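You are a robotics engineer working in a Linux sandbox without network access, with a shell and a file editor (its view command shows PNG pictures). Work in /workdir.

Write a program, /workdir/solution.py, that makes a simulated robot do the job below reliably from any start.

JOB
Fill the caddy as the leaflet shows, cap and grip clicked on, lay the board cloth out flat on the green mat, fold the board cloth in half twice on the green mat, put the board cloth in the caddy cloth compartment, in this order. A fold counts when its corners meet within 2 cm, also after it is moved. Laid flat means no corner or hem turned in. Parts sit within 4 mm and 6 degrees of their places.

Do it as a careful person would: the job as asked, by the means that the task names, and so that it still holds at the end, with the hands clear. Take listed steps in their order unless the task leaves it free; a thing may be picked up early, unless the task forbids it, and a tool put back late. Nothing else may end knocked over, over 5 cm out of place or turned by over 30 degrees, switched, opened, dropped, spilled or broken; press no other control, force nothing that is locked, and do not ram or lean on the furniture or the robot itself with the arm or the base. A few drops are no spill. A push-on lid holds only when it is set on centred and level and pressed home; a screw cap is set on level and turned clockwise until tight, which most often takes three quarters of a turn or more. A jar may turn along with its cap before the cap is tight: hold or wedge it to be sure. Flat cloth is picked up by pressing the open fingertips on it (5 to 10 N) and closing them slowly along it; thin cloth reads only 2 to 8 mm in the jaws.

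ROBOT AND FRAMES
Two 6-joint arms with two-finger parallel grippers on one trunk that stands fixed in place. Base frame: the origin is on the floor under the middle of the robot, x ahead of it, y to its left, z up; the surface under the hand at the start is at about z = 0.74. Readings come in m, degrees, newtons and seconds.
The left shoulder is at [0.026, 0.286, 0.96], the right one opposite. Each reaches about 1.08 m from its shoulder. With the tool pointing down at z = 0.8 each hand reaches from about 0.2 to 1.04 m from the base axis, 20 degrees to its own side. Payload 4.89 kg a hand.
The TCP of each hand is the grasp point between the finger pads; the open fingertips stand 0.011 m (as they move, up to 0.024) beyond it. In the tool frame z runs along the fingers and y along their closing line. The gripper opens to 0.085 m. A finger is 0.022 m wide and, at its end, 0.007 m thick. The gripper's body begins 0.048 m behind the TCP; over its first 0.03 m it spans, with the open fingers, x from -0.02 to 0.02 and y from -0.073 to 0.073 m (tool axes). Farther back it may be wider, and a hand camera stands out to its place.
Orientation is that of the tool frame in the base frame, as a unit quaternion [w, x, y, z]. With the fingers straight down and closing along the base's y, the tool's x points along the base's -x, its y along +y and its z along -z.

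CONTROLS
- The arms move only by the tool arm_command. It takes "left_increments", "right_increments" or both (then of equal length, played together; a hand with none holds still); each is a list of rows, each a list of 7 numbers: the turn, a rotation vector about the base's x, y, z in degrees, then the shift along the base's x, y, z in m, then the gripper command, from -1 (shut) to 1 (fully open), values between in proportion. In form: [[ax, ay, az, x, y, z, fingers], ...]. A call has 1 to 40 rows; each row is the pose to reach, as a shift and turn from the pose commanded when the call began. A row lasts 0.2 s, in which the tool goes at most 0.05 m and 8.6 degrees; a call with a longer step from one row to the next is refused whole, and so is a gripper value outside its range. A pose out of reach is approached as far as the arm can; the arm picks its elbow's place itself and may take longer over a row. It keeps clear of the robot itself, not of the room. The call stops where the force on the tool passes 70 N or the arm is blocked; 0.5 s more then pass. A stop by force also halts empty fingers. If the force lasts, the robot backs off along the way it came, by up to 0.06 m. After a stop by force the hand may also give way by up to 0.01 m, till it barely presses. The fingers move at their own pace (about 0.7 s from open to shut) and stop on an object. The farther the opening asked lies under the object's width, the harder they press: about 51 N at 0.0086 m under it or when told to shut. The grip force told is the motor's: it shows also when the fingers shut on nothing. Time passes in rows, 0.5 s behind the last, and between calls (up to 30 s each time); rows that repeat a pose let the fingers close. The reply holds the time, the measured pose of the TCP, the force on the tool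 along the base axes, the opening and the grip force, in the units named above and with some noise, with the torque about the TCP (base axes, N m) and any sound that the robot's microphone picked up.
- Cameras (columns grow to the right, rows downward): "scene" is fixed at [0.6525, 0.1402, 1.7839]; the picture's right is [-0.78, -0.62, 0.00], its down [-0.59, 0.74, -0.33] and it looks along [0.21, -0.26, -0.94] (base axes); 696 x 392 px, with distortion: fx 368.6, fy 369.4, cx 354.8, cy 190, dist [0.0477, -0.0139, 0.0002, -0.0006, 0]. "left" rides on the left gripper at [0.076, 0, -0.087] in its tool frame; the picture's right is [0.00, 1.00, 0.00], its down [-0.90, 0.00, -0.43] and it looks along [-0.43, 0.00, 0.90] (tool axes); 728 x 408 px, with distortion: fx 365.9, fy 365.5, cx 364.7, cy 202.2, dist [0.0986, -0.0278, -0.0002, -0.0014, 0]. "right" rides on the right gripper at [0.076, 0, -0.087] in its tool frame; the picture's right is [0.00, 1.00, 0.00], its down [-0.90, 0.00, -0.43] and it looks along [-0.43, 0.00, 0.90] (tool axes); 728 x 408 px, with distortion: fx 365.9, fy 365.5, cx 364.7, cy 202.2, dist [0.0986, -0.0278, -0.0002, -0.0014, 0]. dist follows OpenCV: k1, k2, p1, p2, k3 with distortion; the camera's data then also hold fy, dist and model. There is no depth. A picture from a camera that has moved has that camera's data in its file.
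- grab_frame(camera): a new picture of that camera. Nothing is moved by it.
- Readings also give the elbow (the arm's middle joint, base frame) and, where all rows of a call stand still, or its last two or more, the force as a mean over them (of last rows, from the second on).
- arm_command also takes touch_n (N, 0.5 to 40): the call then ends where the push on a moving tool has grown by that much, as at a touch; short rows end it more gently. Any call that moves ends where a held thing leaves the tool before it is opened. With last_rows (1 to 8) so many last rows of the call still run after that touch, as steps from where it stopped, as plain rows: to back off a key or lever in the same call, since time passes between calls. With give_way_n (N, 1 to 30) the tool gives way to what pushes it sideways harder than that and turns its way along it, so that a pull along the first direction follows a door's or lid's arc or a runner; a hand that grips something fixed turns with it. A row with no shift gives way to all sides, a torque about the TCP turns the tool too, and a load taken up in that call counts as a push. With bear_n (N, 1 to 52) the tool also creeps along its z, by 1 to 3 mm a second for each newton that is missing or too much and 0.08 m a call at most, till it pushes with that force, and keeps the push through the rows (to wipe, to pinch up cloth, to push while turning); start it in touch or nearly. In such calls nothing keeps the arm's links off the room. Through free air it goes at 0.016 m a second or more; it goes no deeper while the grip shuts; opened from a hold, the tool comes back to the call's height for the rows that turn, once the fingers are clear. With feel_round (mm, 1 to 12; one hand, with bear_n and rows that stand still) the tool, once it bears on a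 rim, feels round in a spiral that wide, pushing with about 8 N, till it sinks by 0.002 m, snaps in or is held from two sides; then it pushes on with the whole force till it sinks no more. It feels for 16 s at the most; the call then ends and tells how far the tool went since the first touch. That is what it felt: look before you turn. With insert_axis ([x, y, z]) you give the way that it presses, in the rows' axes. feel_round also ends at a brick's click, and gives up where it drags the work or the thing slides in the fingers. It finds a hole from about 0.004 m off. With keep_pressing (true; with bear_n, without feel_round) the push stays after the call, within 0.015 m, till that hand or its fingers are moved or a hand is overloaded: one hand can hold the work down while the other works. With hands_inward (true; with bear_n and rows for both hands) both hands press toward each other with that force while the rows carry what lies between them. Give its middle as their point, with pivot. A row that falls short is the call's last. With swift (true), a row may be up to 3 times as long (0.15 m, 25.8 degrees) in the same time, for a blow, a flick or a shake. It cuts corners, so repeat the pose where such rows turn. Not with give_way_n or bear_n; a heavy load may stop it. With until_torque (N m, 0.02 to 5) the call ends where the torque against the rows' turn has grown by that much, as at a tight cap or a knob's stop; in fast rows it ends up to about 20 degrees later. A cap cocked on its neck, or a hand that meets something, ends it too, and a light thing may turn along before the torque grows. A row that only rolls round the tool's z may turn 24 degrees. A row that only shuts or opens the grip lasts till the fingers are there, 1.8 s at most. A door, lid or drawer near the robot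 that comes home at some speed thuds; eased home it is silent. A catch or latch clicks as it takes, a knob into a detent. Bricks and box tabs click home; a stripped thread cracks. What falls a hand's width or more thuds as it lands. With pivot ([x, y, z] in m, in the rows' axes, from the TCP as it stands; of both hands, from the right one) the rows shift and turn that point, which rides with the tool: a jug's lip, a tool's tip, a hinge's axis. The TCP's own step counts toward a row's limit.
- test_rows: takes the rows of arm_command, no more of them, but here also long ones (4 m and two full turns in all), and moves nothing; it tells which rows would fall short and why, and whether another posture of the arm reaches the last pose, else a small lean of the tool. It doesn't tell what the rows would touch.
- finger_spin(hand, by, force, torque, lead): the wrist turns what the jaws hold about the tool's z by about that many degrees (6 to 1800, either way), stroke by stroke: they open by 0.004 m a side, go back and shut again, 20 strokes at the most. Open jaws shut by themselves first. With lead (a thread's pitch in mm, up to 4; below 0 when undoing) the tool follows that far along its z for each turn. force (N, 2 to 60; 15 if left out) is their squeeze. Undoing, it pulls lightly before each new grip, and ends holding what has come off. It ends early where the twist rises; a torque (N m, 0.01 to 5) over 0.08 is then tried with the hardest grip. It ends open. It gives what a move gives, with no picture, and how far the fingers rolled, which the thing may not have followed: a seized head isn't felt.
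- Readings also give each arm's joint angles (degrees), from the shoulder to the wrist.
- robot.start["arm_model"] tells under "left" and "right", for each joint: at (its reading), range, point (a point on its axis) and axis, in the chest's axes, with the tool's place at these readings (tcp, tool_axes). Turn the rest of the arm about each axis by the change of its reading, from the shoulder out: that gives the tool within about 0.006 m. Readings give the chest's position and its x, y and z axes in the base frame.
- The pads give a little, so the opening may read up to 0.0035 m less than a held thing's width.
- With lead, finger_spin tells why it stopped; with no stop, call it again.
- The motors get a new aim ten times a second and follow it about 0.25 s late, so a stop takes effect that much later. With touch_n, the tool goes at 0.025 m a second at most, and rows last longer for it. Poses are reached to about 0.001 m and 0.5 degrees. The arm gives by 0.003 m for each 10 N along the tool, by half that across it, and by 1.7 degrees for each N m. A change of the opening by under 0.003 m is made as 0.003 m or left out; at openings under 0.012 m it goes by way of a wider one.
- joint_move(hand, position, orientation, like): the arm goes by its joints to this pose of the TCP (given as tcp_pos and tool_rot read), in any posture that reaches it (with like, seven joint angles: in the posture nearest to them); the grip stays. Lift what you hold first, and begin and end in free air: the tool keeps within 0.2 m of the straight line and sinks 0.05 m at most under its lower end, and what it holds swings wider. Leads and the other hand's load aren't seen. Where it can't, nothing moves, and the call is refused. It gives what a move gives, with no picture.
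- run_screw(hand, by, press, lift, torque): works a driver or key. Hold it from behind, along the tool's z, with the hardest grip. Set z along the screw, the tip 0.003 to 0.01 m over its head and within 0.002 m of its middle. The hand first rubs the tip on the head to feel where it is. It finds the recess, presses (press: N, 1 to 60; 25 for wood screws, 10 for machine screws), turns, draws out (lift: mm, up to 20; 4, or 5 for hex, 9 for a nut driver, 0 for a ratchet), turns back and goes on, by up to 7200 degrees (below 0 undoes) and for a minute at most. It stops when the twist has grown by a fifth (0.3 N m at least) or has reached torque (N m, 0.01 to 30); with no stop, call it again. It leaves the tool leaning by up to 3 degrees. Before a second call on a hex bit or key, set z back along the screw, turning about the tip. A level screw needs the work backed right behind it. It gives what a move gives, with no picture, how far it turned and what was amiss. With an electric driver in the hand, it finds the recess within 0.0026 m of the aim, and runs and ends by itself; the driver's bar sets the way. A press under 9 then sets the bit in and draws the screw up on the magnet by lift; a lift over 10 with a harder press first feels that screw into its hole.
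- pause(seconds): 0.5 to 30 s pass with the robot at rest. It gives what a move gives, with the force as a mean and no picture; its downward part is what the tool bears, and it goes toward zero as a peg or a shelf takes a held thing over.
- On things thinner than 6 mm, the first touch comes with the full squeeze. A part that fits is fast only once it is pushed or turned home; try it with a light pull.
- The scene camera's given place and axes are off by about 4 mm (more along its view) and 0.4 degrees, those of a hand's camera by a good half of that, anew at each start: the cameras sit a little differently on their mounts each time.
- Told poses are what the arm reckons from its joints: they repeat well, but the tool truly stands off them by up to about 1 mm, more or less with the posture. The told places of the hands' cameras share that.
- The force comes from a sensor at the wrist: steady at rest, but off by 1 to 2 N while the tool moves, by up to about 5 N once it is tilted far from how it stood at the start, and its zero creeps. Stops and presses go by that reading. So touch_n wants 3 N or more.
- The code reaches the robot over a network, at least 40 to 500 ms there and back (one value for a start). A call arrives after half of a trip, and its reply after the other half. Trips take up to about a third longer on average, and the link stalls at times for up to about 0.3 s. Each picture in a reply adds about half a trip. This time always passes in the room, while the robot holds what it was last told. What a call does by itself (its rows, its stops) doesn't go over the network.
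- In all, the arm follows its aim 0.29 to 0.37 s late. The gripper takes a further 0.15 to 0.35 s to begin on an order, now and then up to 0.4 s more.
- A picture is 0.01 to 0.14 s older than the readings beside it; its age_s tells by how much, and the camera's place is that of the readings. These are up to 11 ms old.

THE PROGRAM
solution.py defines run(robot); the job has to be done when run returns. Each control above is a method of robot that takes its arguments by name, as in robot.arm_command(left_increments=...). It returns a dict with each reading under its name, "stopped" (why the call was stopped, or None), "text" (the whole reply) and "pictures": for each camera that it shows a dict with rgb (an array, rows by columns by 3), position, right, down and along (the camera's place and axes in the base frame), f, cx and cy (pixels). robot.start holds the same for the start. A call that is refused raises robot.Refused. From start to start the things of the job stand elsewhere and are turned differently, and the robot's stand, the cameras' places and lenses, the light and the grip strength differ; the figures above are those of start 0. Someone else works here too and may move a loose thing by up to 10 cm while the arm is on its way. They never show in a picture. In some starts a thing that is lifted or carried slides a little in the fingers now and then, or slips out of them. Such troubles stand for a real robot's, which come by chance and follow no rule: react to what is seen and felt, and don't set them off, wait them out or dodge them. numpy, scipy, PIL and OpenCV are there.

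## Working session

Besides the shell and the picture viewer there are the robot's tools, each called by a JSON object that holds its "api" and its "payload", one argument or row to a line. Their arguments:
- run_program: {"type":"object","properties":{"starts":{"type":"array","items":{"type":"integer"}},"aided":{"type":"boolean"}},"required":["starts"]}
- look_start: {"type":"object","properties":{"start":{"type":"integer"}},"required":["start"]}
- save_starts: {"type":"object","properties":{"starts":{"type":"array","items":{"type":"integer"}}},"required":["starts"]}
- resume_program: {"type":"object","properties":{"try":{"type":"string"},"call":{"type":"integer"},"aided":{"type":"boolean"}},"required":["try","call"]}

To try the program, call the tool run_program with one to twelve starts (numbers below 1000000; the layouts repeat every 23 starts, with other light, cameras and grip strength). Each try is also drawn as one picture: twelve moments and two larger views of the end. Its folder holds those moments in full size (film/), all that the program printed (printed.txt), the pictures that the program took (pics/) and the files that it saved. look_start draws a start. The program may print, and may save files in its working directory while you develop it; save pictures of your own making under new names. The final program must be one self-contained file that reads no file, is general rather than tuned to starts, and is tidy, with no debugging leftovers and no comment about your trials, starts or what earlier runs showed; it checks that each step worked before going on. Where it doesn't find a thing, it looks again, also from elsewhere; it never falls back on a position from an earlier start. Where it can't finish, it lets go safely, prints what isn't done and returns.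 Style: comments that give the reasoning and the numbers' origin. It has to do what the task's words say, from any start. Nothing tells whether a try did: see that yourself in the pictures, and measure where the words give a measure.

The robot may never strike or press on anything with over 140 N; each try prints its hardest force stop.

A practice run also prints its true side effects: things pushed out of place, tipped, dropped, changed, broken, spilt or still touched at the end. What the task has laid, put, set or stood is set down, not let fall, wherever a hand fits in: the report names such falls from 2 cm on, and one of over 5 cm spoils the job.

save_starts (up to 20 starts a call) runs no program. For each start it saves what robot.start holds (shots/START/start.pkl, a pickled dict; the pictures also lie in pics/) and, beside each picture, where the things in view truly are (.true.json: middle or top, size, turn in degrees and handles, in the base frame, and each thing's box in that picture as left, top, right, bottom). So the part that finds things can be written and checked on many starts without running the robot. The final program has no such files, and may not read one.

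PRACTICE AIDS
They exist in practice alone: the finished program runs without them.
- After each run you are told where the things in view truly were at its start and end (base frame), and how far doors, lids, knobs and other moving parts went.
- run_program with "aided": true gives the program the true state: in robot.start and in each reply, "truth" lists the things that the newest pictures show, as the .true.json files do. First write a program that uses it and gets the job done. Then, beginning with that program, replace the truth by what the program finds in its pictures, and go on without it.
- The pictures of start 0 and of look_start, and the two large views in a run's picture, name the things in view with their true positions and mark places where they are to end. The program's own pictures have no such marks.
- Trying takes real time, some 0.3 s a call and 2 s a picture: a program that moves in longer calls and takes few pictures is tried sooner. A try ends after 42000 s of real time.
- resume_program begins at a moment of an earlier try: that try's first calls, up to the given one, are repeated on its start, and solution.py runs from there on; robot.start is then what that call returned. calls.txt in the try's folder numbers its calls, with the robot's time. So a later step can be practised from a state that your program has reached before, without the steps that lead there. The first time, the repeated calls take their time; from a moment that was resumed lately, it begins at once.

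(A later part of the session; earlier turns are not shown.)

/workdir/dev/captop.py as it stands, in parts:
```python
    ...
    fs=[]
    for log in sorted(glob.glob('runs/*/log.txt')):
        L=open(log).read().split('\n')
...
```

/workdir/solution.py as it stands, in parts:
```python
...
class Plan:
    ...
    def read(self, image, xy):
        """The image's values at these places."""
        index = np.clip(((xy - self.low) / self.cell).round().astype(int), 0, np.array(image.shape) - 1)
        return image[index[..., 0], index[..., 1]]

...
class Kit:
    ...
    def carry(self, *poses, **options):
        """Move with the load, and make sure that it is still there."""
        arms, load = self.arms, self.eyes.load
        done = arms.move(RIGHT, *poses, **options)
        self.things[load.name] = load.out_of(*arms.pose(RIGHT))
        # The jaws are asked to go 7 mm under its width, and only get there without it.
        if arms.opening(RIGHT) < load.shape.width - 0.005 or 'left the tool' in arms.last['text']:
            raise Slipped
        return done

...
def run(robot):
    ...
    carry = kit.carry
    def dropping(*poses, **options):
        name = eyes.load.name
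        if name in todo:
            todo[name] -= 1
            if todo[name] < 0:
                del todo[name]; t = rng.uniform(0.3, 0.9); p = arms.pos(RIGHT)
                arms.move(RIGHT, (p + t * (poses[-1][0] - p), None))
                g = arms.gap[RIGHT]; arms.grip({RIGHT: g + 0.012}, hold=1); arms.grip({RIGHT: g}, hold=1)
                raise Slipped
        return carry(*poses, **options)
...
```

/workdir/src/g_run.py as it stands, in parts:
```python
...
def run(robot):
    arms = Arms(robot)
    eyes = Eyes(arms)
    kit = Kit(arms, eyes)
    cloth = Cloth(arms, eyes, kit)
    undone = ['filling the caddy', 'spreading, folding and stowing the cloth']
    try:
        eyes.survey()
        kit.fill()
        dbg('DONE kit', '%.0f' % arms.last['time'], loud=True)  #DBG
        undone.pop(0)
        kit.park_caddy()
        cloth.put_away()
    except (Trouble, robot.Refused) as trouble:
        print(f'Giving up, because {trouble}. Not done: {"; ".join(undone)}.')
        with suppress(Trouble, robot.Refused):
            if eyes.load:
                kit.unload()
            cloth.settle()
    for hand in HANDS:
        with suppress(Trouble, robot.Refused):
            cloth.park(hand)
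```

{"api": "run_program", "payload": {
  "starts": [331,332,333,334,335,336,337,338,339,340,341,342],
  "aided": true
}}

```text
start 331: the program ran to its end; ended at 693 s after 373 calls; force stops 0; side effects: none; picture: runs/134_start331/film.png
truly, at the start (base frame, m): kit caddy middle [0.881, -0.304, 0.758], turned -89.0 degrees; kit pen middle [0.945, -0.528, 0.812], turned -90.0 degrees; kit pen middle [0.945, -0.436, 0.812], turned -90.0 degrees; kit pen middle [0.945, -0.574, 0.812], turned -90.0 degrees; kit pen middle [0.945, -0.482, 0.812], turned -90.0 degrees; cleaner bottle middle [0.956, -0.623, 0.798], turned 35.0 degrees; eraser pad middle [0.653, -0.49, 0.751], turned -156.0 degrees; spray cap middle [1.027, -0.49, 0.755], turned 69.0 degrees; eraser grip middle [0.789, -0.506, 0.751], turned -138.0 degrees; board cloth middle [0.882, 0.263, 0.758], its own corners [[0.772, 0.229, 0.742], [0.879, 0.228, 0.741], [0.927, 0.386, 0.745], [0.921, 0.161, 0.743]], 30% lying open; green mat top [0.835, 0.008, 0.742], turned -90.0 degrees; caddy cloth compartment top [0.829, -0.305, 0.744], turned -89.0 degrees
truly, at the end (base frame, m): kit caddy middle [0.767, -0.304, 0.758], turned -88.0 degrees; kit pen middle [0.945, -0.528, 0.812], turned -90.0 degrees; kit pen middle [0.945, -0.436, 0.812], turned -90.0 degrees; kit pen middle [0.945, -0.574, 0.812], turned -90.0 degrees; kit pen middle [0.945, -0.482, 0.812], turned -90.0 degrees; cleaner bottle middle [0.956, -0.623, 0.798], turned 35.0 degrees; eraser pad middle [0.848, -0.269, 0.782], turned -89.0 degrees; spray cap middle [1.027, -0.49, 0.755], turned 69.0 degrees; eraser grip middle [1.006, -0.31, 0.763], turned 92.0 degrees; board cloth middle [0.882, 0.263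, 0.758], its own corners [[0.772, 0.229, 0.742], [0.879, 0.228, 0.741], [0.927, 0.386, 0.745], [0.921, 0.161, 0.743]], 30% lying open; green mat top [0.835, 0.008, 0.742], turned -90.0 degrees; caddy cloth compartment top [0.715, -0.306, 0.744], turned -88.0 degrees
{'grip': 0, 'cap': 0, 'red pen': 0}
Looking again, because the grip has slipped.
   found grip [ 0.7979 -0.5124  0.74  ] 1.0000
  CLICK grip False [-0.0009 -0.0001  0.0064]
NOT IN PLACE grip
   found grip [ 0.9055 -0.2684  0.7864] 1.0000
NO SNAP grip
MOVED grip True
Looking again, because the right hand was stopped on its way.
   found grip [ 1.0085 -0.3117  0.74  ] 1.0000
boxed in grip
Looking again, because there was no room to take the grip.
   found grip [ 1.0175 -0.3107  0.7633] -0.0177
boxed in grip
Looking again, because there was no room to take the grip.
   found grip [ 1.0174 -0.3107  0.7634] -0.0182
boxed in grip
Looking again, because there was no room to take the grip.
   found grip [ 1.0176 -0.3107  0.763 ] -0.0172
boxed in grip
Looking again, because there was no room to take the grip.
   found grip [ 1.0174 -0.3108  0.7635] -0.0169
boxed in grip
Looking again, because there was no room to take the grip.
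   found grip [ 1.0173 -0.3106  0.7633] -0.0167
boxed in grip
Looking again, because there was no room to take the grip.
   found grip [ 1.0175 -0.3108  0.7633] -0.0175
boxed in grip
Looking again, because there was no room to take the grip.
   found grip [ 1.0175 -0.3107  0.7632] -0.0175
boxed in grip
Looking again, because there was no room to take the grip.
   found grip [ 1.0175 -0.3106  0.7631] -0.0162
boxed in grip
Looking again, because there was no room to take the grip.
   found grip [ 1.0175 -0.3106  0.7632] -0.0159
boxed in grip
Looking again, because there was no room to take the grip.
   found grip [ 1.0173 -0.3108  0.7635] -0.0188
TROUBLE the grip is not in its place

start 332: the program ran to its end; ended at 271 s after 126 calls; force stops 0; side effects: none; picture: runs/134_start332/film.png
truly, at the start (base frame, m): kit caddy middle [0.822, -0.1, 0.76], turned -106.0 degrees; kit pen middle [0.945, -0.428, 0.812], turned -90.0 degrees; kit pen middle [0.945, -0.336, 0.812], turned -90.0 degrees; kit pen middle [0.945, -0.474, 0.812], turned -90.0 degrees; kit pen middle [0.945, -0.382, 0.812], turned -90.0 degrees; cleaner bottle middle [1.066, -0.397, 0.798], turned -2.0 degrees; eraser pad middle [0.779, -0.343, 0.751], turned 131.0 degrees; spray cap middle [0.922, -0.547, 0.755], turned 94.0 degrees; eraser grip middle [0.724, -0.5, 0.751], turned -1.0 degrees; board cloth middle [0.864, 0.332, 0.757], its own corners [[0.749, 0.325, 0.741], [0.843, 0.33, 0.741], [0.994, 0.404, 0.741], [0.862, 0.266, 0.743]], 27% lying open; green mat top [0.835, 0.108, 0.742], turned -90.0 degrees; caddy cloth compartment top [0.772, -0.085, 0.746], turned -106.0 degrees
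truly, at the end (base frame, m): kit caddy middle [0.783, -0.139, 0.759], turned -106.0 degrees; kit pen middle [0.945, -0.428, 0.812], turned -90.0 degrees; kit pen middle [0.945, -0.336, 0.812], turned -90.0 degrees; kit pen middle [0.945, -0.474, 0.812], turned -90.0 degrees; kit pen middle [0.945, -0.382, 0.812], turned -90.0 degrees; cleaner bottle middle [1.066, -0.397, 0.798], turned -2.0 degrees; eraser pad middle [0.871, -0.128, 0.784], turned 74.0 degrees; spray cap middle [0.922, -0.547, 0.755], turned 94.0 degrees; eraser grip middle [0.729, -0.455, 0.763], turned -5.0 degrees; board cloth middle [0.864, 0.332, 0.757], its own corners [[0.749, 0.325, 0.741], [0.843, 0.33, 0.741], [0.994, 0.404, 0.741], [0.862, 0.266, 0.743]], 27% lying open; green mat top [0.835, 0.108, 0.742], turned -90.0 degrees; caddy cloth compartment top [0.733, -0.124, 0.745], turned -106.0 degrees
{'grip': 0, 'bottle': 1, 'green pen': 0}
Looking again, because the grip has slipped.
   found grip [ 0.7261 -0.4888  0.7627] -0.0060
boxed in grip
DRAW OUT [ 0.0887  0.9961 -0.    ] -0.0050 (np.int64(25), array([0.    , 0.    , 0.1087]), np.float64(0.17218608946800232))
Looking again, because there was no room to take the grip.
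TROUBLE the grip is nowhere to be seen

start 333: the program ran to its end; ended at 307 s after 138 calls; force stops 0; side effects: none; picture: runs/134_start333/film.png
truly, at the start (base frame, m): kit caddy middle [0.781, -0.127, 0.76], turned 167.0 degrees; kit pen middle [0.945, -0.428, 0.812], turned -90.0 degrees; kit pen middle [0.945, -0.336, 0.812], turned -90.0 degrees; kit pen middle [0.945, -0.474, 0.812], turned -90.0 degrees; kit pen middle [0.945, -0.382, 0.812], turned -90.0 degrees; cleaner bottle middle [0.87, -0.523, 0.798], turned -34.0 degrees; eraser pad middle [0.756, -0.466, 0.751], turned 89.0 degrees; spray cap middle [0.966, -0.162, 0.755], turned -58.0 degrees; eraser grip middle [1.066, -0.376, 0.751], turned -135.0 degrees; board cloth middle [0.834, 0.303, 0.76], its own corners [[0.743, 0.262, 0.743], [0.836, 0.3, 0.741], [0.885, 0.395, 0.749], [0.846, 0.228, 0.743]], 23% lying open; green mat top [0.835, 0.108, 0.742], turned -90.0 degrees; caddy cloth compartment top [0.793, -0.076, 0.746], turned 167.0 degrees
truly, at the end (base frame, m): kit caddy middle [0.781, -0.127, 0.76], turned 167.0 degrees; kit pen middle [0.945, -0.428, 0.812], turned -90.0 degrees; kit pen middle [0.945, -0.336, 0.812], turned -90.0 degrees; kit pen middle [0.945, -0.474, 0.812], turned -90.0 degrees; kit pen middle [0.945, -0.382, 0.812], turned -90.0 degrees; cleaner bottle middle [0.686, -0.213, 0.804], turned -12.0 degrees; eraser pad middle [0.798, -0.214, 0.783], turned 167.0 degrees; spray cap middle [0.785, -0.192, 0.824], turned -69.0 degrees; eraser grip middle [0.798, -0.214, 0.798], turned 167.0 degrees; board cloth middle [0.834, 0.303, 0.76], its own corners [[0.743, 0.262, 0.743], [0.836, 0.3, 0.741], [0.885, 0.395, 0.749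], [0.846, 0.228, 0.743]], 23% lying open; green mat top [0.835, 0.108, 0.742], turned -90.0 degrees; caddy cloth compartment top [0.793, -0.076, 0.746], turned 167.0 degrees
{'pad': 0, 'cap': 1, 'black pen': 1}
Looking again, because the pad has slipped.
   found pad [ 0.7563 -0.4658  0.74  ] 1.0000
Looking again, because the cap has slipped.
TROUBLE the cap is nowhere to be seen

start 334: the program ran to its end; ended at 824 s after 421 calls; force stops 0; side effects: none; picture: runs/134_start334/film.png
truly, at the start (base frame, m): kit caddy middle [0.853, -0.157, 0.76], turned 156.0 degrees; kit pen middle [0.945, -0.478, 0.812], turned -90.0 degrees; kit pen middle [0.945, -0.386, 0.812], turned -90.0 degrees; kit pen middle [0.945, -0.524, 0.812], turned -90.0 degrees; kit pen middle [0.945, -0.432, 0.812], turned -90.0 degrees; cleaner bottle middle [1.102, -0.404, 0.798], turned 13.0 degrees; eraser pad middle [0.718, -0.5, 0.751], turned -18.0 degrees; spray cap middle [0.838, -0.606, 0.755], turned 59.0 degrees; eraser grip middle [0.686, -0.398, 0.751], turned -14.0 degrees; board cloth middle [0.832, 0.259, 0.759], its own corners [[0.74, 0.218, 0.743], [0.835, 0.244, 0.741], [0.939, 0.362, 0.741], [0.846, 0.171, 0.755]], 21% lying open; green mat top [0.835, 0.058, 0.742], turned -90.0 degrees; caddy cloth compartment top [0.874, -0.11, 0.746], turned 156.0 degrees
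truly, at the end (base frame, m): kit caddy middle [0.854, -0.101, 0.76], turned 155.0 degrees; kit pen middle [0.873, -0.257, 0.812], turned -73.0 degrees; kit pen middle [0.84, -0.243, 0.812], turned -96.0 degrees; kit pen middle [0.808, -0.227, 0.813], turned -114.0 degrees; kit pen middle [0.775, -0.213, 0.813], turned -73.0 degrees; cleaner bottle middle [1.109, -0.492, 0.76], turned 13.0 degrees; eraser pad middle [0.852, -0.189, 0.784], turned -25.0 degrees; spray cap middle [0.838, -0.606, 0.755], turned 59.0 degrees; eraser grip middle [0.852, -0.189, 0.798], turned -25.0 degrees; board cloth middle [0.832, 0.259, 0.759], its own corners [[0.74, 0.218, 0.743], [0.835, 0.244, 0.741], [0.939, 0.362, 0.741], [0.846, 0.171, 0.755]], 21% lying open; green mat top [0.835, 0.058, 0.742], turned -90.0 degrees; caddy cloth compartment top [0.876, -0.053, 0.747], turned 155.0 degrees
{'grip': 1, 'bottle': 0, 'red pen': 0}
Looking again, because the grip has slipped.
   found grip [ 0.7729 -0.3283  0.74  ] 1.0000
boxed in grip
Looking again, because the bottle has slipped.
   found bottle [ 1.0985 -0.4356  0.7581] 0.0015
boxed in bottle
boxed in bottle
boxed in bottle
boxed in bottle
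Looking again, because the red pen has slipped.
   found red pen [ 0.9442 -0.5251  0.745 ] 1.0000
boxed in bottle
boxed in bottle
Looking again, because there was no room to take the bottle.
   found bottle [ 1.0988 -0.4356  0.758 ] 0.0004
boxed in bottle
Looking again, because there was no room to take the bottle.
   found bottle [ 1.0989 -0.4355  0.7582] 0.0025
boxed in bottle
Looking again, because there was no room to take the bottle.
   found bottle [ 1.099  -0.4357  0.7579] 0.0024
boxed in bottle
Looking again, because there was no room to take the bottle.
   found bottle [ 1.0988 -0.4356  0.7581] 0.0015
boxed in bottle
Looking again, because there was no room to take the bottle.
   found bottle [ 1.0984 -0.4355  0.7583] 0.0021
boxed in bottle
Looking again, because there was no room to take the bottle.
   found bottle [ 1.0991 -0.4356  0.7579] 0.0019
boxed in bottle
Looking again, because there was no room to take the bottle.
   found bottle [ 1.0986 -0.4356  0.7584] 0.0016
boxed in bottle
Looking again, because there was no room to take the bottle.
   found bottle [ 1.0988 -0.4355  0.7585] 0.0023
boxed in bottle
Looking again, because there was no room to take the bottle.
   found bottle [ 1.0983 -0.4355  0.7591] 0.0022
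boxed in bottle
Looking again, because there was no room to take the bottle.
   found bottle [ 1.0986 -0.4356  0.7586] 0.0009
boxed in bottle
Looking again, because there was no room to take the bottle.
   found bottle [ 1.099  -0.4357  0.758 ] 0.0019
boxed in bottle
Looking again, because there was no room to take the bottle.
   found bottle [ 1.099  -0.4354  0.7581] 0.0021
boxed in bottle
Looking again, because there was no room to take the bottle.
   found bottle [ 1.0989 -0.4354  0.758 ] 0.0016
TROUBLE the bottle is not in its place

start 335: the program ran to its end; ended at 483 s after 271 calls; force stops 0; side effects: none; picture: runs/134_start335/film.png
truly, at the start (base frame, m): kit caddy middle [0.765, -0.077, 0.76], turned -157.0 degrees; kit pen middle [0.945, -0.428, 0.812], turned -90.0 degrees; kit pen middle [0.945, -0.336, 0.812], turned -90.0 degrees; kit pen middle [0.945, -0.474, 0.812], turned -90.0 degrees; kit pen middle [0.945, -0.382, 0.812], turned -90.0 degrees; cleaner bottle middle [0.974, -0.558, 0.798], turned 176.0 degrees; eraser pad middle [0.7, -0.323, 0.751], turned -18.0 degrees; spray cap middle [0.797, -0.525, 0.755], turned -133.0 degrees; eraser grip middle [0.837, -0.413, 0.751], turned 146.0 degrees; board cloth middle [0.836, 0.305, 0.762], its own corners [[0.749, 0.251, 0.743], [0.848, 0.287, 0.741], [0.877, 0.395, 0.743], [0.868, 0.23, 0.743]], 19% lying open; green mat top [0.835, 0.108, 0.742], turned -90.0 degrees; caddy cloth compartment top [0.744, -0.029, 0.746], turned -157.0 degrees
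truly, at the end (base frame, m): kit caddy middle [0.765, -0.078, 0.76], turned -157.0 degrees; kit pen middle [0.893, -0.168, 0.813], turned -64.0 degrees; kit pen middle [0.86, -0.183, 0.813], turned -29.0 degrees; kit pen middle [0.827, -0.197, 0.813], turned -67.0 degrees; kit pen middle [0.794, -0.212, 0.812], turned -73.0 degrees; cleaner bottle middle [0.739, -0.203, 0.804], turned -173.0 degrees; eraser pad middle [0.829, -0.138, 0.784], turned 23.0 degrees; spray cap middle [0.739, -0.203, 0.852], turned -106.0 degrees; eraser grip middle [0.829, -0.138, 0.798], turned -157.0 degrees; board cloth middle [0.836, 0.305, 0.762], its own corners [[0.749, 0.251, 0.743], [0.848, 0.287, 0.741], [0.877, 0.395, 0.743], [0.868, 0.23, 0.743]], 19% lying open; green mat top [0.835, 0.108, 0.742], turned -90.0 degrees; caddy cloth compartment top [0.744, -0.03, 0.746], turned -157.0 degrees
{'pad': 1, 'bottle': 1, 'black pen': 1}
MOVED pad False
Looking again, because the pad has slipped.
   found pad [ 0.7817 -0.1591  0.7781] 0.9999
Looking again, because the bottle has slipped.
   found bottle [ 0.8451 -0.4123  0.7581] 0.0031
Looking again, because the black pen has slipped.
   found black pen [ 0.915  -0.2886  0.745 ] 1.0000
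DONE 480.0000

start 336: the program ran to its end; ended at 443 s after 261 calls; force stops 0; side effects: none; picture: runs/134_start336/film.png
truly, at the start (base frame, m): kit caddy middle [0.879, -0.101, 0.76], turned 162.0 degrees; kit pen middle [0.945, -0.428, 0.812], turned -90.0 degrees; kit pen middle [0.945, -0.336, 0.812], turned -90.0 degrees; kit pen middle [0.945, -0.474, 0.812], turned -90.0 degrees; kit pen middle [0.945, -0.382, 0.812], turned -90.0 degrees; cleaner bottle middle [0.699, -0.504, 0.798], turned -116.0 degrees; eraser pad middle [0.641, -0.366, 0.751], turned 87.0 degrees; spray cap middle [1.026, -0.375, 0.755], turned 13.0 degrees; eraser grip middle [0.819, -0.423, 0.751], turned 100.0 degrees; board cloth middle [0.777, 0.317, 0.756], its own corners [[0.678, 0.297, 0.741], [0.766, 0.324, 0.741], [0.863, 0.415, 0.742], [0.778, 0.241, 0.743]], 28% lying open; green mat top [0.835, 0.108, 0.742], turned -90.0 degrees; caddy cloth compartment top [0.896, -0.052, 0.746], turned 162.0 degrees
truly, at the end (base frame, m): kit caddy middle [0.879, -0.102, 0.76], turned 162.0 degrees; kit pen middle [0.914, -0.255, 0.812], turned -77.0 degrees; kit pen middle [0.88, -0.244, 0.812], turned -67.0 degrees; kit pen middle [0.846, -0.233, 0.812], turned -88.0 degrees; kit pen middle [0.812, -0.221, 0.812], turned -82.0 degrees; cleaner bottle middle [0.777, -0.178, 0.804], turned -97.0 degrees; eraser pad middle [0.887, -0.19, 0.783], turned 162.0 degrees; spray cap middle [0.776, -0.179, 0.852], turned 31.0 degrees; eraser grip middle [0.887, -0.19, 0.798], turned 162.0 degrees; board cloth middle [0.777, 0.317, 0.756], its own corners [[0.678, 0.297, 0.741], [0.766, 0.324, 0.741], [0.863, 0.415, 0.742], [0.778, 0.241, 0.743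]], 28% lying open; green mat top [0.835, 0.108, 0.742], turned -90.0 degrees; caddy cloth compartment top [0.896, -0.052, 0.747], turned 162.0 degrees
{'grip': 1, 'bottle': 1, 'green pen': 1}
Looking again, because the grip has slipped.
   found grip [ 0.8605 -0.3082  0.7592] 0.9403
Looking again, because the bottle has slipped.
   found bottle [ 0.7267 -0.328   0.74  ] 1.0000
Looking again, because the green pen has slipped.
   found green pen [ 0.8944 -0.3254  0.745 ] 1.0000
DONE 439.1000

start 337: the program ran to its end; ended at 502 s after 269 calls; force stops 0; side effects: none; picture: runs/134_start337/film.png
truly, at the start (base frame, m): kit caddy middle [0.804, -0.075, 0.76], turned -117.0 degrees; kit pen middle [0.945, -0.428, 0.812], turned -90.0 degrees; kit pen middle [0.945, -0.336, 0.812], turned -90.0 degrees; kit pen middle [0.945, -0.474, 0.812], turned -90.0 degrees; kit pen middle [0.945, -0.382, 0.812], turned -90.0 degrees; cleaner bottle middle [1.066, -0.413, 0.798], turned -94.0 degrees; eraser pad middle [0.724, -0.311, 0.751], turned 73.0 degrees; spray cap middle [0.892, -0.27, 0.755], turned 34.0 degrees; eraser grip middle [0.875, -0.367, 0.751], turned 83.0 degrees; board cloth middle [0.864, 0.303, 0.761], its own corners [[0.786, 0.222, 0.746], [0.854, 0.292, 0.741], [0.876, 0.432, 0.741], [0.848, 0.232, 0.782]], 20% lying open; green mat top [0.835, 0.108, 0.742], turned -90.0 degrees; caddy cloth compartment top [0.758, -0.052, 0.746], turned -117.0 degrees
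truly, at the end (base frame, m): kit caddy middle [0.766, -0.076, 0.76], turned -118.0 degrees; kit pen middle [0.923, -0.067, 0.814], turned -40.0 degrees; kit pen middle [0.906, -0.1, 0.814], turned -45.0 degrees; kit pen middle [0.889, -0.131, 0.813], turned -29.0 degrees; kit pen middle [0.872, -0.163, 0.813], turned -36.0 degrees; cleaner bottle middle [0.822, -0.191, 0.804], turned -84.0 degrees; eraser pad middle [0.854, -0.086, 0.784], turned 62.0 degrees; spray cap middle [0.822, -0.192, 0.852], turned 41.0 degrees; eraser grip middle [0.854, -0.086, 0.799], turned 62.0 degrees; board cloth middle [0.864, 0.303, 0.761], its own corners [[0.786, 0.222, 0.746], [0.854, 0.292, 0.741], [0.876, 0.432, 0.741], [0.848, 0.232, 0.782]], 20% lying open; green mat top [0.835, 0.108, 0.742], turned -90.0 degrees; caddy cloth compartment top [0.72, -0.051, 0.746], turned -118.0 degrees
{'pad': 0, 'cap': 0, 'blue pen': 1}
Looking again, because the pad has slipped.
   found pad [ 0.7214 -0.3117  0.74  ] 1.0000
NOT IN PLACE bottle
   found bottle [ 0.8221 -0.1906  0.7466] 1.0000
Looking again, because the cap has slipped.
   found cap [ 0.9018 -0.2763  0.74  ] 1.0000
Looking again, because the blue pen has slipped.
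   found blue pen [ 0.916  -0.1769  0.745 ] 1.0000
  felt blue pen 7 [-0.0041 -0.0036  0.004 ] [-0.77  0.51  5.66] 0.0160
DONE 498.3000

start 338: the program ran to its end; ended at 790 s after 446 calls; force stops 0; side effects: none; picture: runs/134_start338/film.png
truly, at the start (base frame, m): kit caddy middle [0.861, -0.049, 0.76], turned -146.0 degrees; kit pen middle [0.945, -0.428, 0.812], turned -90.0 degrees; kit pen middle [0.945, -0.336, 0.812], turned -90.0 degrees; kit pen middle [0.945, -0.474, 0.812], turned -90.0 degrees; kit pen middle [0.945, -0.382, 0.812], turned -90.0 degrees; cleaner bottle middle [1.096, -0.428, 0.798], turned 85.0 degrees; eraser pad middle [0.708, -0.369, 0.751], turned -89.0 degrees; spray cap middle [1.03, -0.331, 0.755], turned 135.0 degrees; eraser grip middle [0.734, -0.497, 0.751], turned -98.0 degrees; board cloth middle [0.871, 0.356, 0.758], its own corners [[0.759, 0.333, 0.741], [0.866, 0.318, 0.742], [0.961, 0.454, 0.743], [0.857, 0.277, 0.741]], 26% lying open; green mat top [0.835, 0.108, 0.742], turned -90.0 degrees; caddy cloth compartment top [0.832, -0.006, 0.747], turned -146.0 degrees
truly, at the end (base frame, m): kit caddy middle [0.803, -0.07, 0.76], turned -146.0 degrees; kit pen middle [0.946, -0.135, 0.813], turned -66.0 degrees; kit pen middle [0.916, -0.156, 0.813], turned -62.0 degrees; kit pen middle [0.812, -0.386, 0.748], turned -89.0 degrees; kit pen middle [0.856, -0.196, 0.813], turned -76.0 degrees; cleaner bottle middle [1.15, -0.362, 0.76], turned -7.0 degrees; eraser pad middle [0.877, -0.117, 0.784], turned -146.0 degrees; spray cap middle [1.03, -0.331, 0.755], turned 135.0 degrees; eraser grip middle [0.877, -0.118, 0.799], turned -146.0 degrees; board cloth middle [0.871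, 0.356, 0.758], its own corners [[0.759, 0.333, 0.741], [0.866, 0.318, 0.742], [0.961, 0.454, 0.743], [0.857, 0.277, 0.741]], 26% lying open; green mat top [0.835, 0.108, 0.742], turned -90.0 degrees; caddy cloth compartment top [0.774, -0.027, 0.746], turned -146.0 degrees
{'grip': 1, 'bottle': 0, 'red pen': 1}
Looking again, because the grip has slipped.
   found grip [ 0.8185 -0.1799  0.7723] 0.9861
MOVED grip False
Looking again, because the bottle has slipped.
   found bottle [ 1.0842 -0.3925  0.7576] 0.0003
Looking again, because the bottle has slipped.
   found bottle [ 1.1442 -0.419   0.7581] 0.0037
boxed in bottle
boxed in bottle
boxed in bottle
Looking again, because the red pen has slipped.
   found red pen [ 0.879  -0.3823  0.7475] -0.0019
boxed in bottle
boxed in bottle
Looking again, because there was no room to take the bottle.
   found bottle [ 1.1438 -0.4189  0.7585] 0.0034
boxed in bottle
Looking again, because there was no room to take the bottle.
   found bottle [ 1.1432 -0.4186  0.7591] 0.0009
boxed in bottle
Looking again, because there was no room to take the bottle.
   found bottle [ 1.144  -0.4189  0.7585] 0.0036
boxed in bottle
Looking again, because there was no room to take the bottle.
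   found bottle [ 1.143  -0.4187  0.758 ] 0.0054
boxed in bottle
Looking again, because there was no room to take the bottle.
   found bottle [ 1.1435 -0.4189  0.7583] 0.0060
boxed in bottle
Looking again, because there was no room to take the bottle.
   found bottle [ 1.1442 -0.4188  0.7584] 0.0031
boxed in bottle
Looking again, because there was no room to take the bottle.
   found bottle [ 1.1434 -0.4188  0.7584] 0.0042
boxed in bottle
Looking again, because there was no room to take the bottle.
   found bottle [ 1.144  -0.4189  0.758 ] 0.0054
boxed in bottle
Looking again, because there was no room to take the bottle.
   found bottle [ 1.143  -0.4186  0.7587] 0.0046
boxed in bottle
Looking again, because there was no room to take the bottle.
   found bottle [ 1.1439 -0.4189  0.7583] 0.0055
boxed in bottle
Looking again, because there was no room to take the bottle.
   found bottle [ 1.1439 -0.4188  0.7584] 0.0048
boxed in bottle
Looking again, because there was no room to take the bottle.
   found bottle [ 1.1427 -0.4188  0.7583] 0.0058
TROUBLE the bottle is not in its place

start 339: the program ran to its end; ended at 129 s after 77 calls; force stops 0; side effects: none; picture: runs/134_start339/film.png
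truly, at the start (base frame, m): kit caddy middle [0.802, -0.192, 0.759], turned -113.0 degrees; kit pen middle [0.945, -0.478, 0.812], turned -90.0 degrees; kit pen middle [0.945, -0.386, 0.812], turned -90.0 degrees; kit pen middle [0.945, -0.524, 0.812], turned -90.0 degrees; kit pen middle [0.945, -0.432, 0.812], turned -90.0 degrees; cleaner bottle middle [0.94, -0.602, 0.798], turned -160.0 degrees; eraser pad middle [0.636, -0.46, 0.751], turned 87.0 degrees; spray cap middle [0.831, -0.431, 0.755], turned -4.0 degrees; eraser grip middle [0.78, -0.587, 0.751], turned 138.0 degrees; board cloth middle [0.86, 0.245, 0.763], its own corners [[0.778, 0.173, 0.745], [0.845, 0.239, 0.741], [0.872, 0.368, 0.742], [0.866, 0.179, 0.743]], 19% lying open; green mat top [0.835, 0.058, 0.742], turned -90.0 degrees; caddy cloth compartment top [0.755, -0.171, 0.745], turned -113.0 degrees
truly, at the end (base frame, m): kit caddy middle [0.802, -0.192, 0.759], turned -113.0 degrees; kit pen middle [0.945, -0.478, 0.812], turned -90.0 degrees; kit pen middle [0.945, -0.386, 0.812], turned -90.0 degrees; kit pen middle [0.945, -0.524, 0.812], turned -90.0 degrees; kit pen middle [0.945, -0.432, 0.812], turned -90.0 degrees; cleaner bottle middle [0.94, -0.602, 0.798], turned -160.0 degrees; eraser pad middle [0.891, -0.193, 0.784], turned 66.0 degrees; spray cap middle [0.831, -0.431, 0.755], turned -4.0 degrees; eraser grip middle [0.758, -0.607, 0.763], turned 136.0 degrees; board cloth middle [0.86, 0.245, 0.763], its own corners [[0.778, 0.173, 0.745], [0.845, 0.239, 0.741], [0.872, 0.368, 0.742], [0.866, 0.179, 0.743]], 19% lying open; green mat top [0.835, 0.058, 0.742], turned -90.0 degrees; caddy cloth compartment top [0.755, -0.171, 0.745], turned -113.0 degrees
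{'grip': 0, 'cap': 0, 'black pen': 0}
Looking again, because the grip has slipped.
TROUBLE the grip is nowhere to be seen

start 340: the program ran to its end; ended at 203 s after 109 calls; force stops 0; side effects: none; picture: runs/134_start340/film.png
truly, at the start (base frame, m): kit caddy middle [0.794, -0.119, 0.759], turned -112.0 degrees; kit pen middle [0.945, -0.428, 0.812], turned -90.0 degrees; kit pen middle [0.945, -0.336, 0.812], turned -90.0 degrees; kit pen middle [0.945, -0.474, 0.812], turned -90.0 degrees; kit pen middle [0.945, -0.382, 0.812], turned -90.0 degrees; cleaner bottle middle [1.045, -0.321, 0.798], turned -108.0 degrees; eraser pad middle [0.74, -0.369, 0.751], turned 91.0 degrees; spray cap middle [1.022, -0.413, 0.755], turned -68.0 degrees; eraser grip middle [0.854, -0.412, 0.751], turned -12.0 degrees; board cloth middle [0.842, 0.327, 0.762], its own corners [[0.782, 0.236, 0.747], [0.821, 0.331, 0.741], [0.87, 0.465, 0.741], [0.839, 0.269, 0.764]], 19% lying open; green mat top [0.835, 0.108, 0.742], turned -90.0 degrees; caddy cloth compartment top [0.746, -0.099, 0.746], turned -112.0 degrees
truly, at the end (base frame, m): kit caddy middle [0.776, -0.119, 0.759], turned -113.0 degrees; kit pen middle [0.945, -0.428, 0.812], turned -90.0 degrees; kit pen middle [0.945, -0.336, 0.812], turned -90.0 degrees; kit pen middle [0.945, -0.474, 0.812], turned -90.0 degrees; kit pen middle [0.945, -0.382, 0.812], turned -90.0 degrees; cleaner bottle middle [1.045, -0.321, 0.798], turned -108.0 degrees; eraser pad middle [0.738, -0.287, 0.763], turned 93.0 degrees; spray cap middle [1.022, -0.413, 0.755], turned -68.0 degrees; eraser grip middle [0.854, -0.412, 0.751], turned -12.0 degrees; board cloth middle [0.842, 0.327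, 0.762], its own corners [[0.782, 0.236, 0.747], [0.821, 0.331, 0.741], [0.87, 0.465, 0.741], [0.839, 0.269, 0.764]], 19% lying open; green mat top [0.835, 0.108, 0.742], turned -90.0 degrees; caddy cloth compartment top [0.728, -0.099, 0.746], turned -113.0 degrees
{'pad': 1, 'cap': 1, 'red pen': 0}
Looking again, because the pad has slipped.
   found pad [ 0.7594 -0.2954  0.74  ] 1.0000
Looking again, because the pad has slipped.
   found pad [ 1.0883 -0.1824  0.7668] 0.8936
Looking again, because the pad has slipped.
TROUBLE the pad is nowhere to be seen

start 341: the program ran to its end; ended at 110 s after 60 calls; force stops 0; side effects: none; picture: runs/134_start341/film.png
truly, at the start (base frame, m): kit caddy middle [0.745, -0.111, 0.76], turned -170.0 degrees; kit pen middle [0.945, -0.428, 0.812], turned -90.0 degrees; kit pen middle [0.945, -0.336, 0.812], turned -90.0 degrees; kit pen middle [0.945, -0.474, 0.812], turned -90.0 degrees; kit pen middle [0.945, -0.382, 0.812], turned -90.0 degrees; cleaner bottle middle [0.865, -0.376, 0.798], turned -69.0 degrees; eraser pad middle [1.04, -0.467, 0.751], turned -120.0 degrees; spray cap middle [0.687, -0.394, 0.755], turned 105.0 degrees; eraser grip middle [0.77, -0.488, 0.751], turned 153.0 degrees; board cloth middle [0.833, 0.367, 0.76], its own corners [[0.729, 0.318, 0.741], [0.835, 0.364, 0.741], [0.917, 0.474, 0.741], [0.836, 0.306, 0.741]], 22% lying open; green mat top [0.835, 0.108, 0.742], turned -90.0 degrees; caddy cloth compartment top [0.735, -0.06, 0.746], turned -170.0 degrees
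truly, at the end (base frame, m): kit caddy middle [0.745, -0.111, 0.76], turned -170.0 degrees; kit pen middle [0.945, -0.428, 0.812], turned -90.0 degrees; kit pen middle [0.945, -0.336, 0.812], turned -90.0 degrees; kit pen middle [0.945, -0.474, 0.812], turned -90.0 degrees; kit pen middle [0.945, -0.382, 0.812], turned -90.0 degrees; cleaner bottle middle [0.865, -0.376, 0.798], turned -69.0 degrees; eraser pad middle [0.906, -0.541, 0.794], turned -170.0 degrees; spray cap middle [0.687, -0.394, 0.755], turned 105.0 degrees; eraser grip middle [0.77, -0.488, 0.751], turned 153.0 degrees; board cloth middle [0.833, 0.367, 0.76], its own corners [[0.729, 0.318, 0.741], [0.835, 0.364, 0.741], [0.917, 0.474, 0.741], [0.836, 0.306, 0.741]], 22% lying open; green mat top [0.835, 0.108, 0.742], turned -90.0 degrees; caddy cloth compartment top [0.735, -0.06, 0.746], turned -170.0 degrees
{'pad': 1, 'cap': 1, 'green pen': 1}
Looking again, because the pad has slipped.
TROUBLE the pad is nowhere to be seen

start 342: the program ran to its end; ended at 527 s after 291 calls; force stops 0; side effects: none; picture: runs/134_start342/film.png
truly, at the start (base frame, m): kit caddy middle [0.876, -0.032, 0.76], turned -152.0 degrees; kit pen middle [0.945, -0.428, 0.812], turned -90.0 degrees; kit pen middle [0.945, -0.336, 0.812], turned -90.0 degrees; kit pen middle [0.945, -0.474, 0.812], turned -90.0 degrees; kit pen middle [0.945, -0.382, 0.812], turned -90.0 degrees; cleaner bottle middle [1.022, -0.536, 0.798], turned -98.0 degrees; eraser pad middle [0.681, -0.345, 0.751], turned 91.0 degrees; spray cap middle [0.875, -0.475, 0.755], turned 24.0 degrees; eraser grip middle [0.797, -0.384, 0.751], turned 154.0 degrees; board cloth middle [0.835, 0.378, 0.76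], its own corners [[0.767, 0.287, 0.741], [0.861, 0.357, 0.741], [0.846, 0.514, 0.741], [0.879, 0.317, 0.75]], 21% lying open; green mat top [0.835, 0.108, 0.742], turned -90.0 degrees; caddy cloth compartment top [0.852, 0.015, 0.747], turned -152.0 degrees
truly, at the end (base frame, m): kit caddy middle [0.798, -0.03, 0.76], turned -151.0 degrees; kit pen middle [0.934, -0.109, 0.813], turned -55.0 degrees; kit pen middle [0.903, -0.126, 0.813], turned -66.0 degrees; kit pen middle [0.871, -0.144, 0.813], turned 155.0 degrees; kit pen middle [0.84, -0.161, 0.813], turned -67.0 degrees; cleaner bottle middle [0.784, -0.158, 0.804], turned -84.0 degrees; eraser pad middle [0.868, -0.086, 0.784], turned 29.0 degrees; spray cap middle [0.784, -0.159, 0.852], turned 48.0 degrees; eraser grip middle [0.868, -0.086, 0.799], turned -152.0 degrees; board cloth middle [0.835, 0.378, 0.76], its own corners [[0.767, 0.287, 0.741], [0.861, 0.357, 0.741], [0.846, 0.514, 0.741], [0.879, 0.317, 0.75]], 21% lying open; green mat top [0.835, 0.108, 0.742], turned -90.0 degrees; caddy cloth compartment top [0.773, 0.016, 0.747], turned -151.0 degrees
{'grip': 0, 'bottle': 0, 'blue pen': 0}
Looking again, because the grip has slipped.
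   found grip [ 0.7959 -0.3841  0.74  ] 1.0000
Looking again, because the bottle has slipped.
   found bottle [ 0.9984 -0.5444  0.7533] 0.6878
NOT IN PLACE bottle
   found bottle [ 0.7805 -0.1598  0.7464] 1.0000
Looking again, because the blue pen has slipped.
   found blue pen [ 0.9447 -0.3348  0.745 ] 1.0000
MOVED red pen False
  felt red pen 7 [0.0039 0.001  0.0291] [-0.84 -0.23  6.97] 0.0155
DONE 524.0000
```

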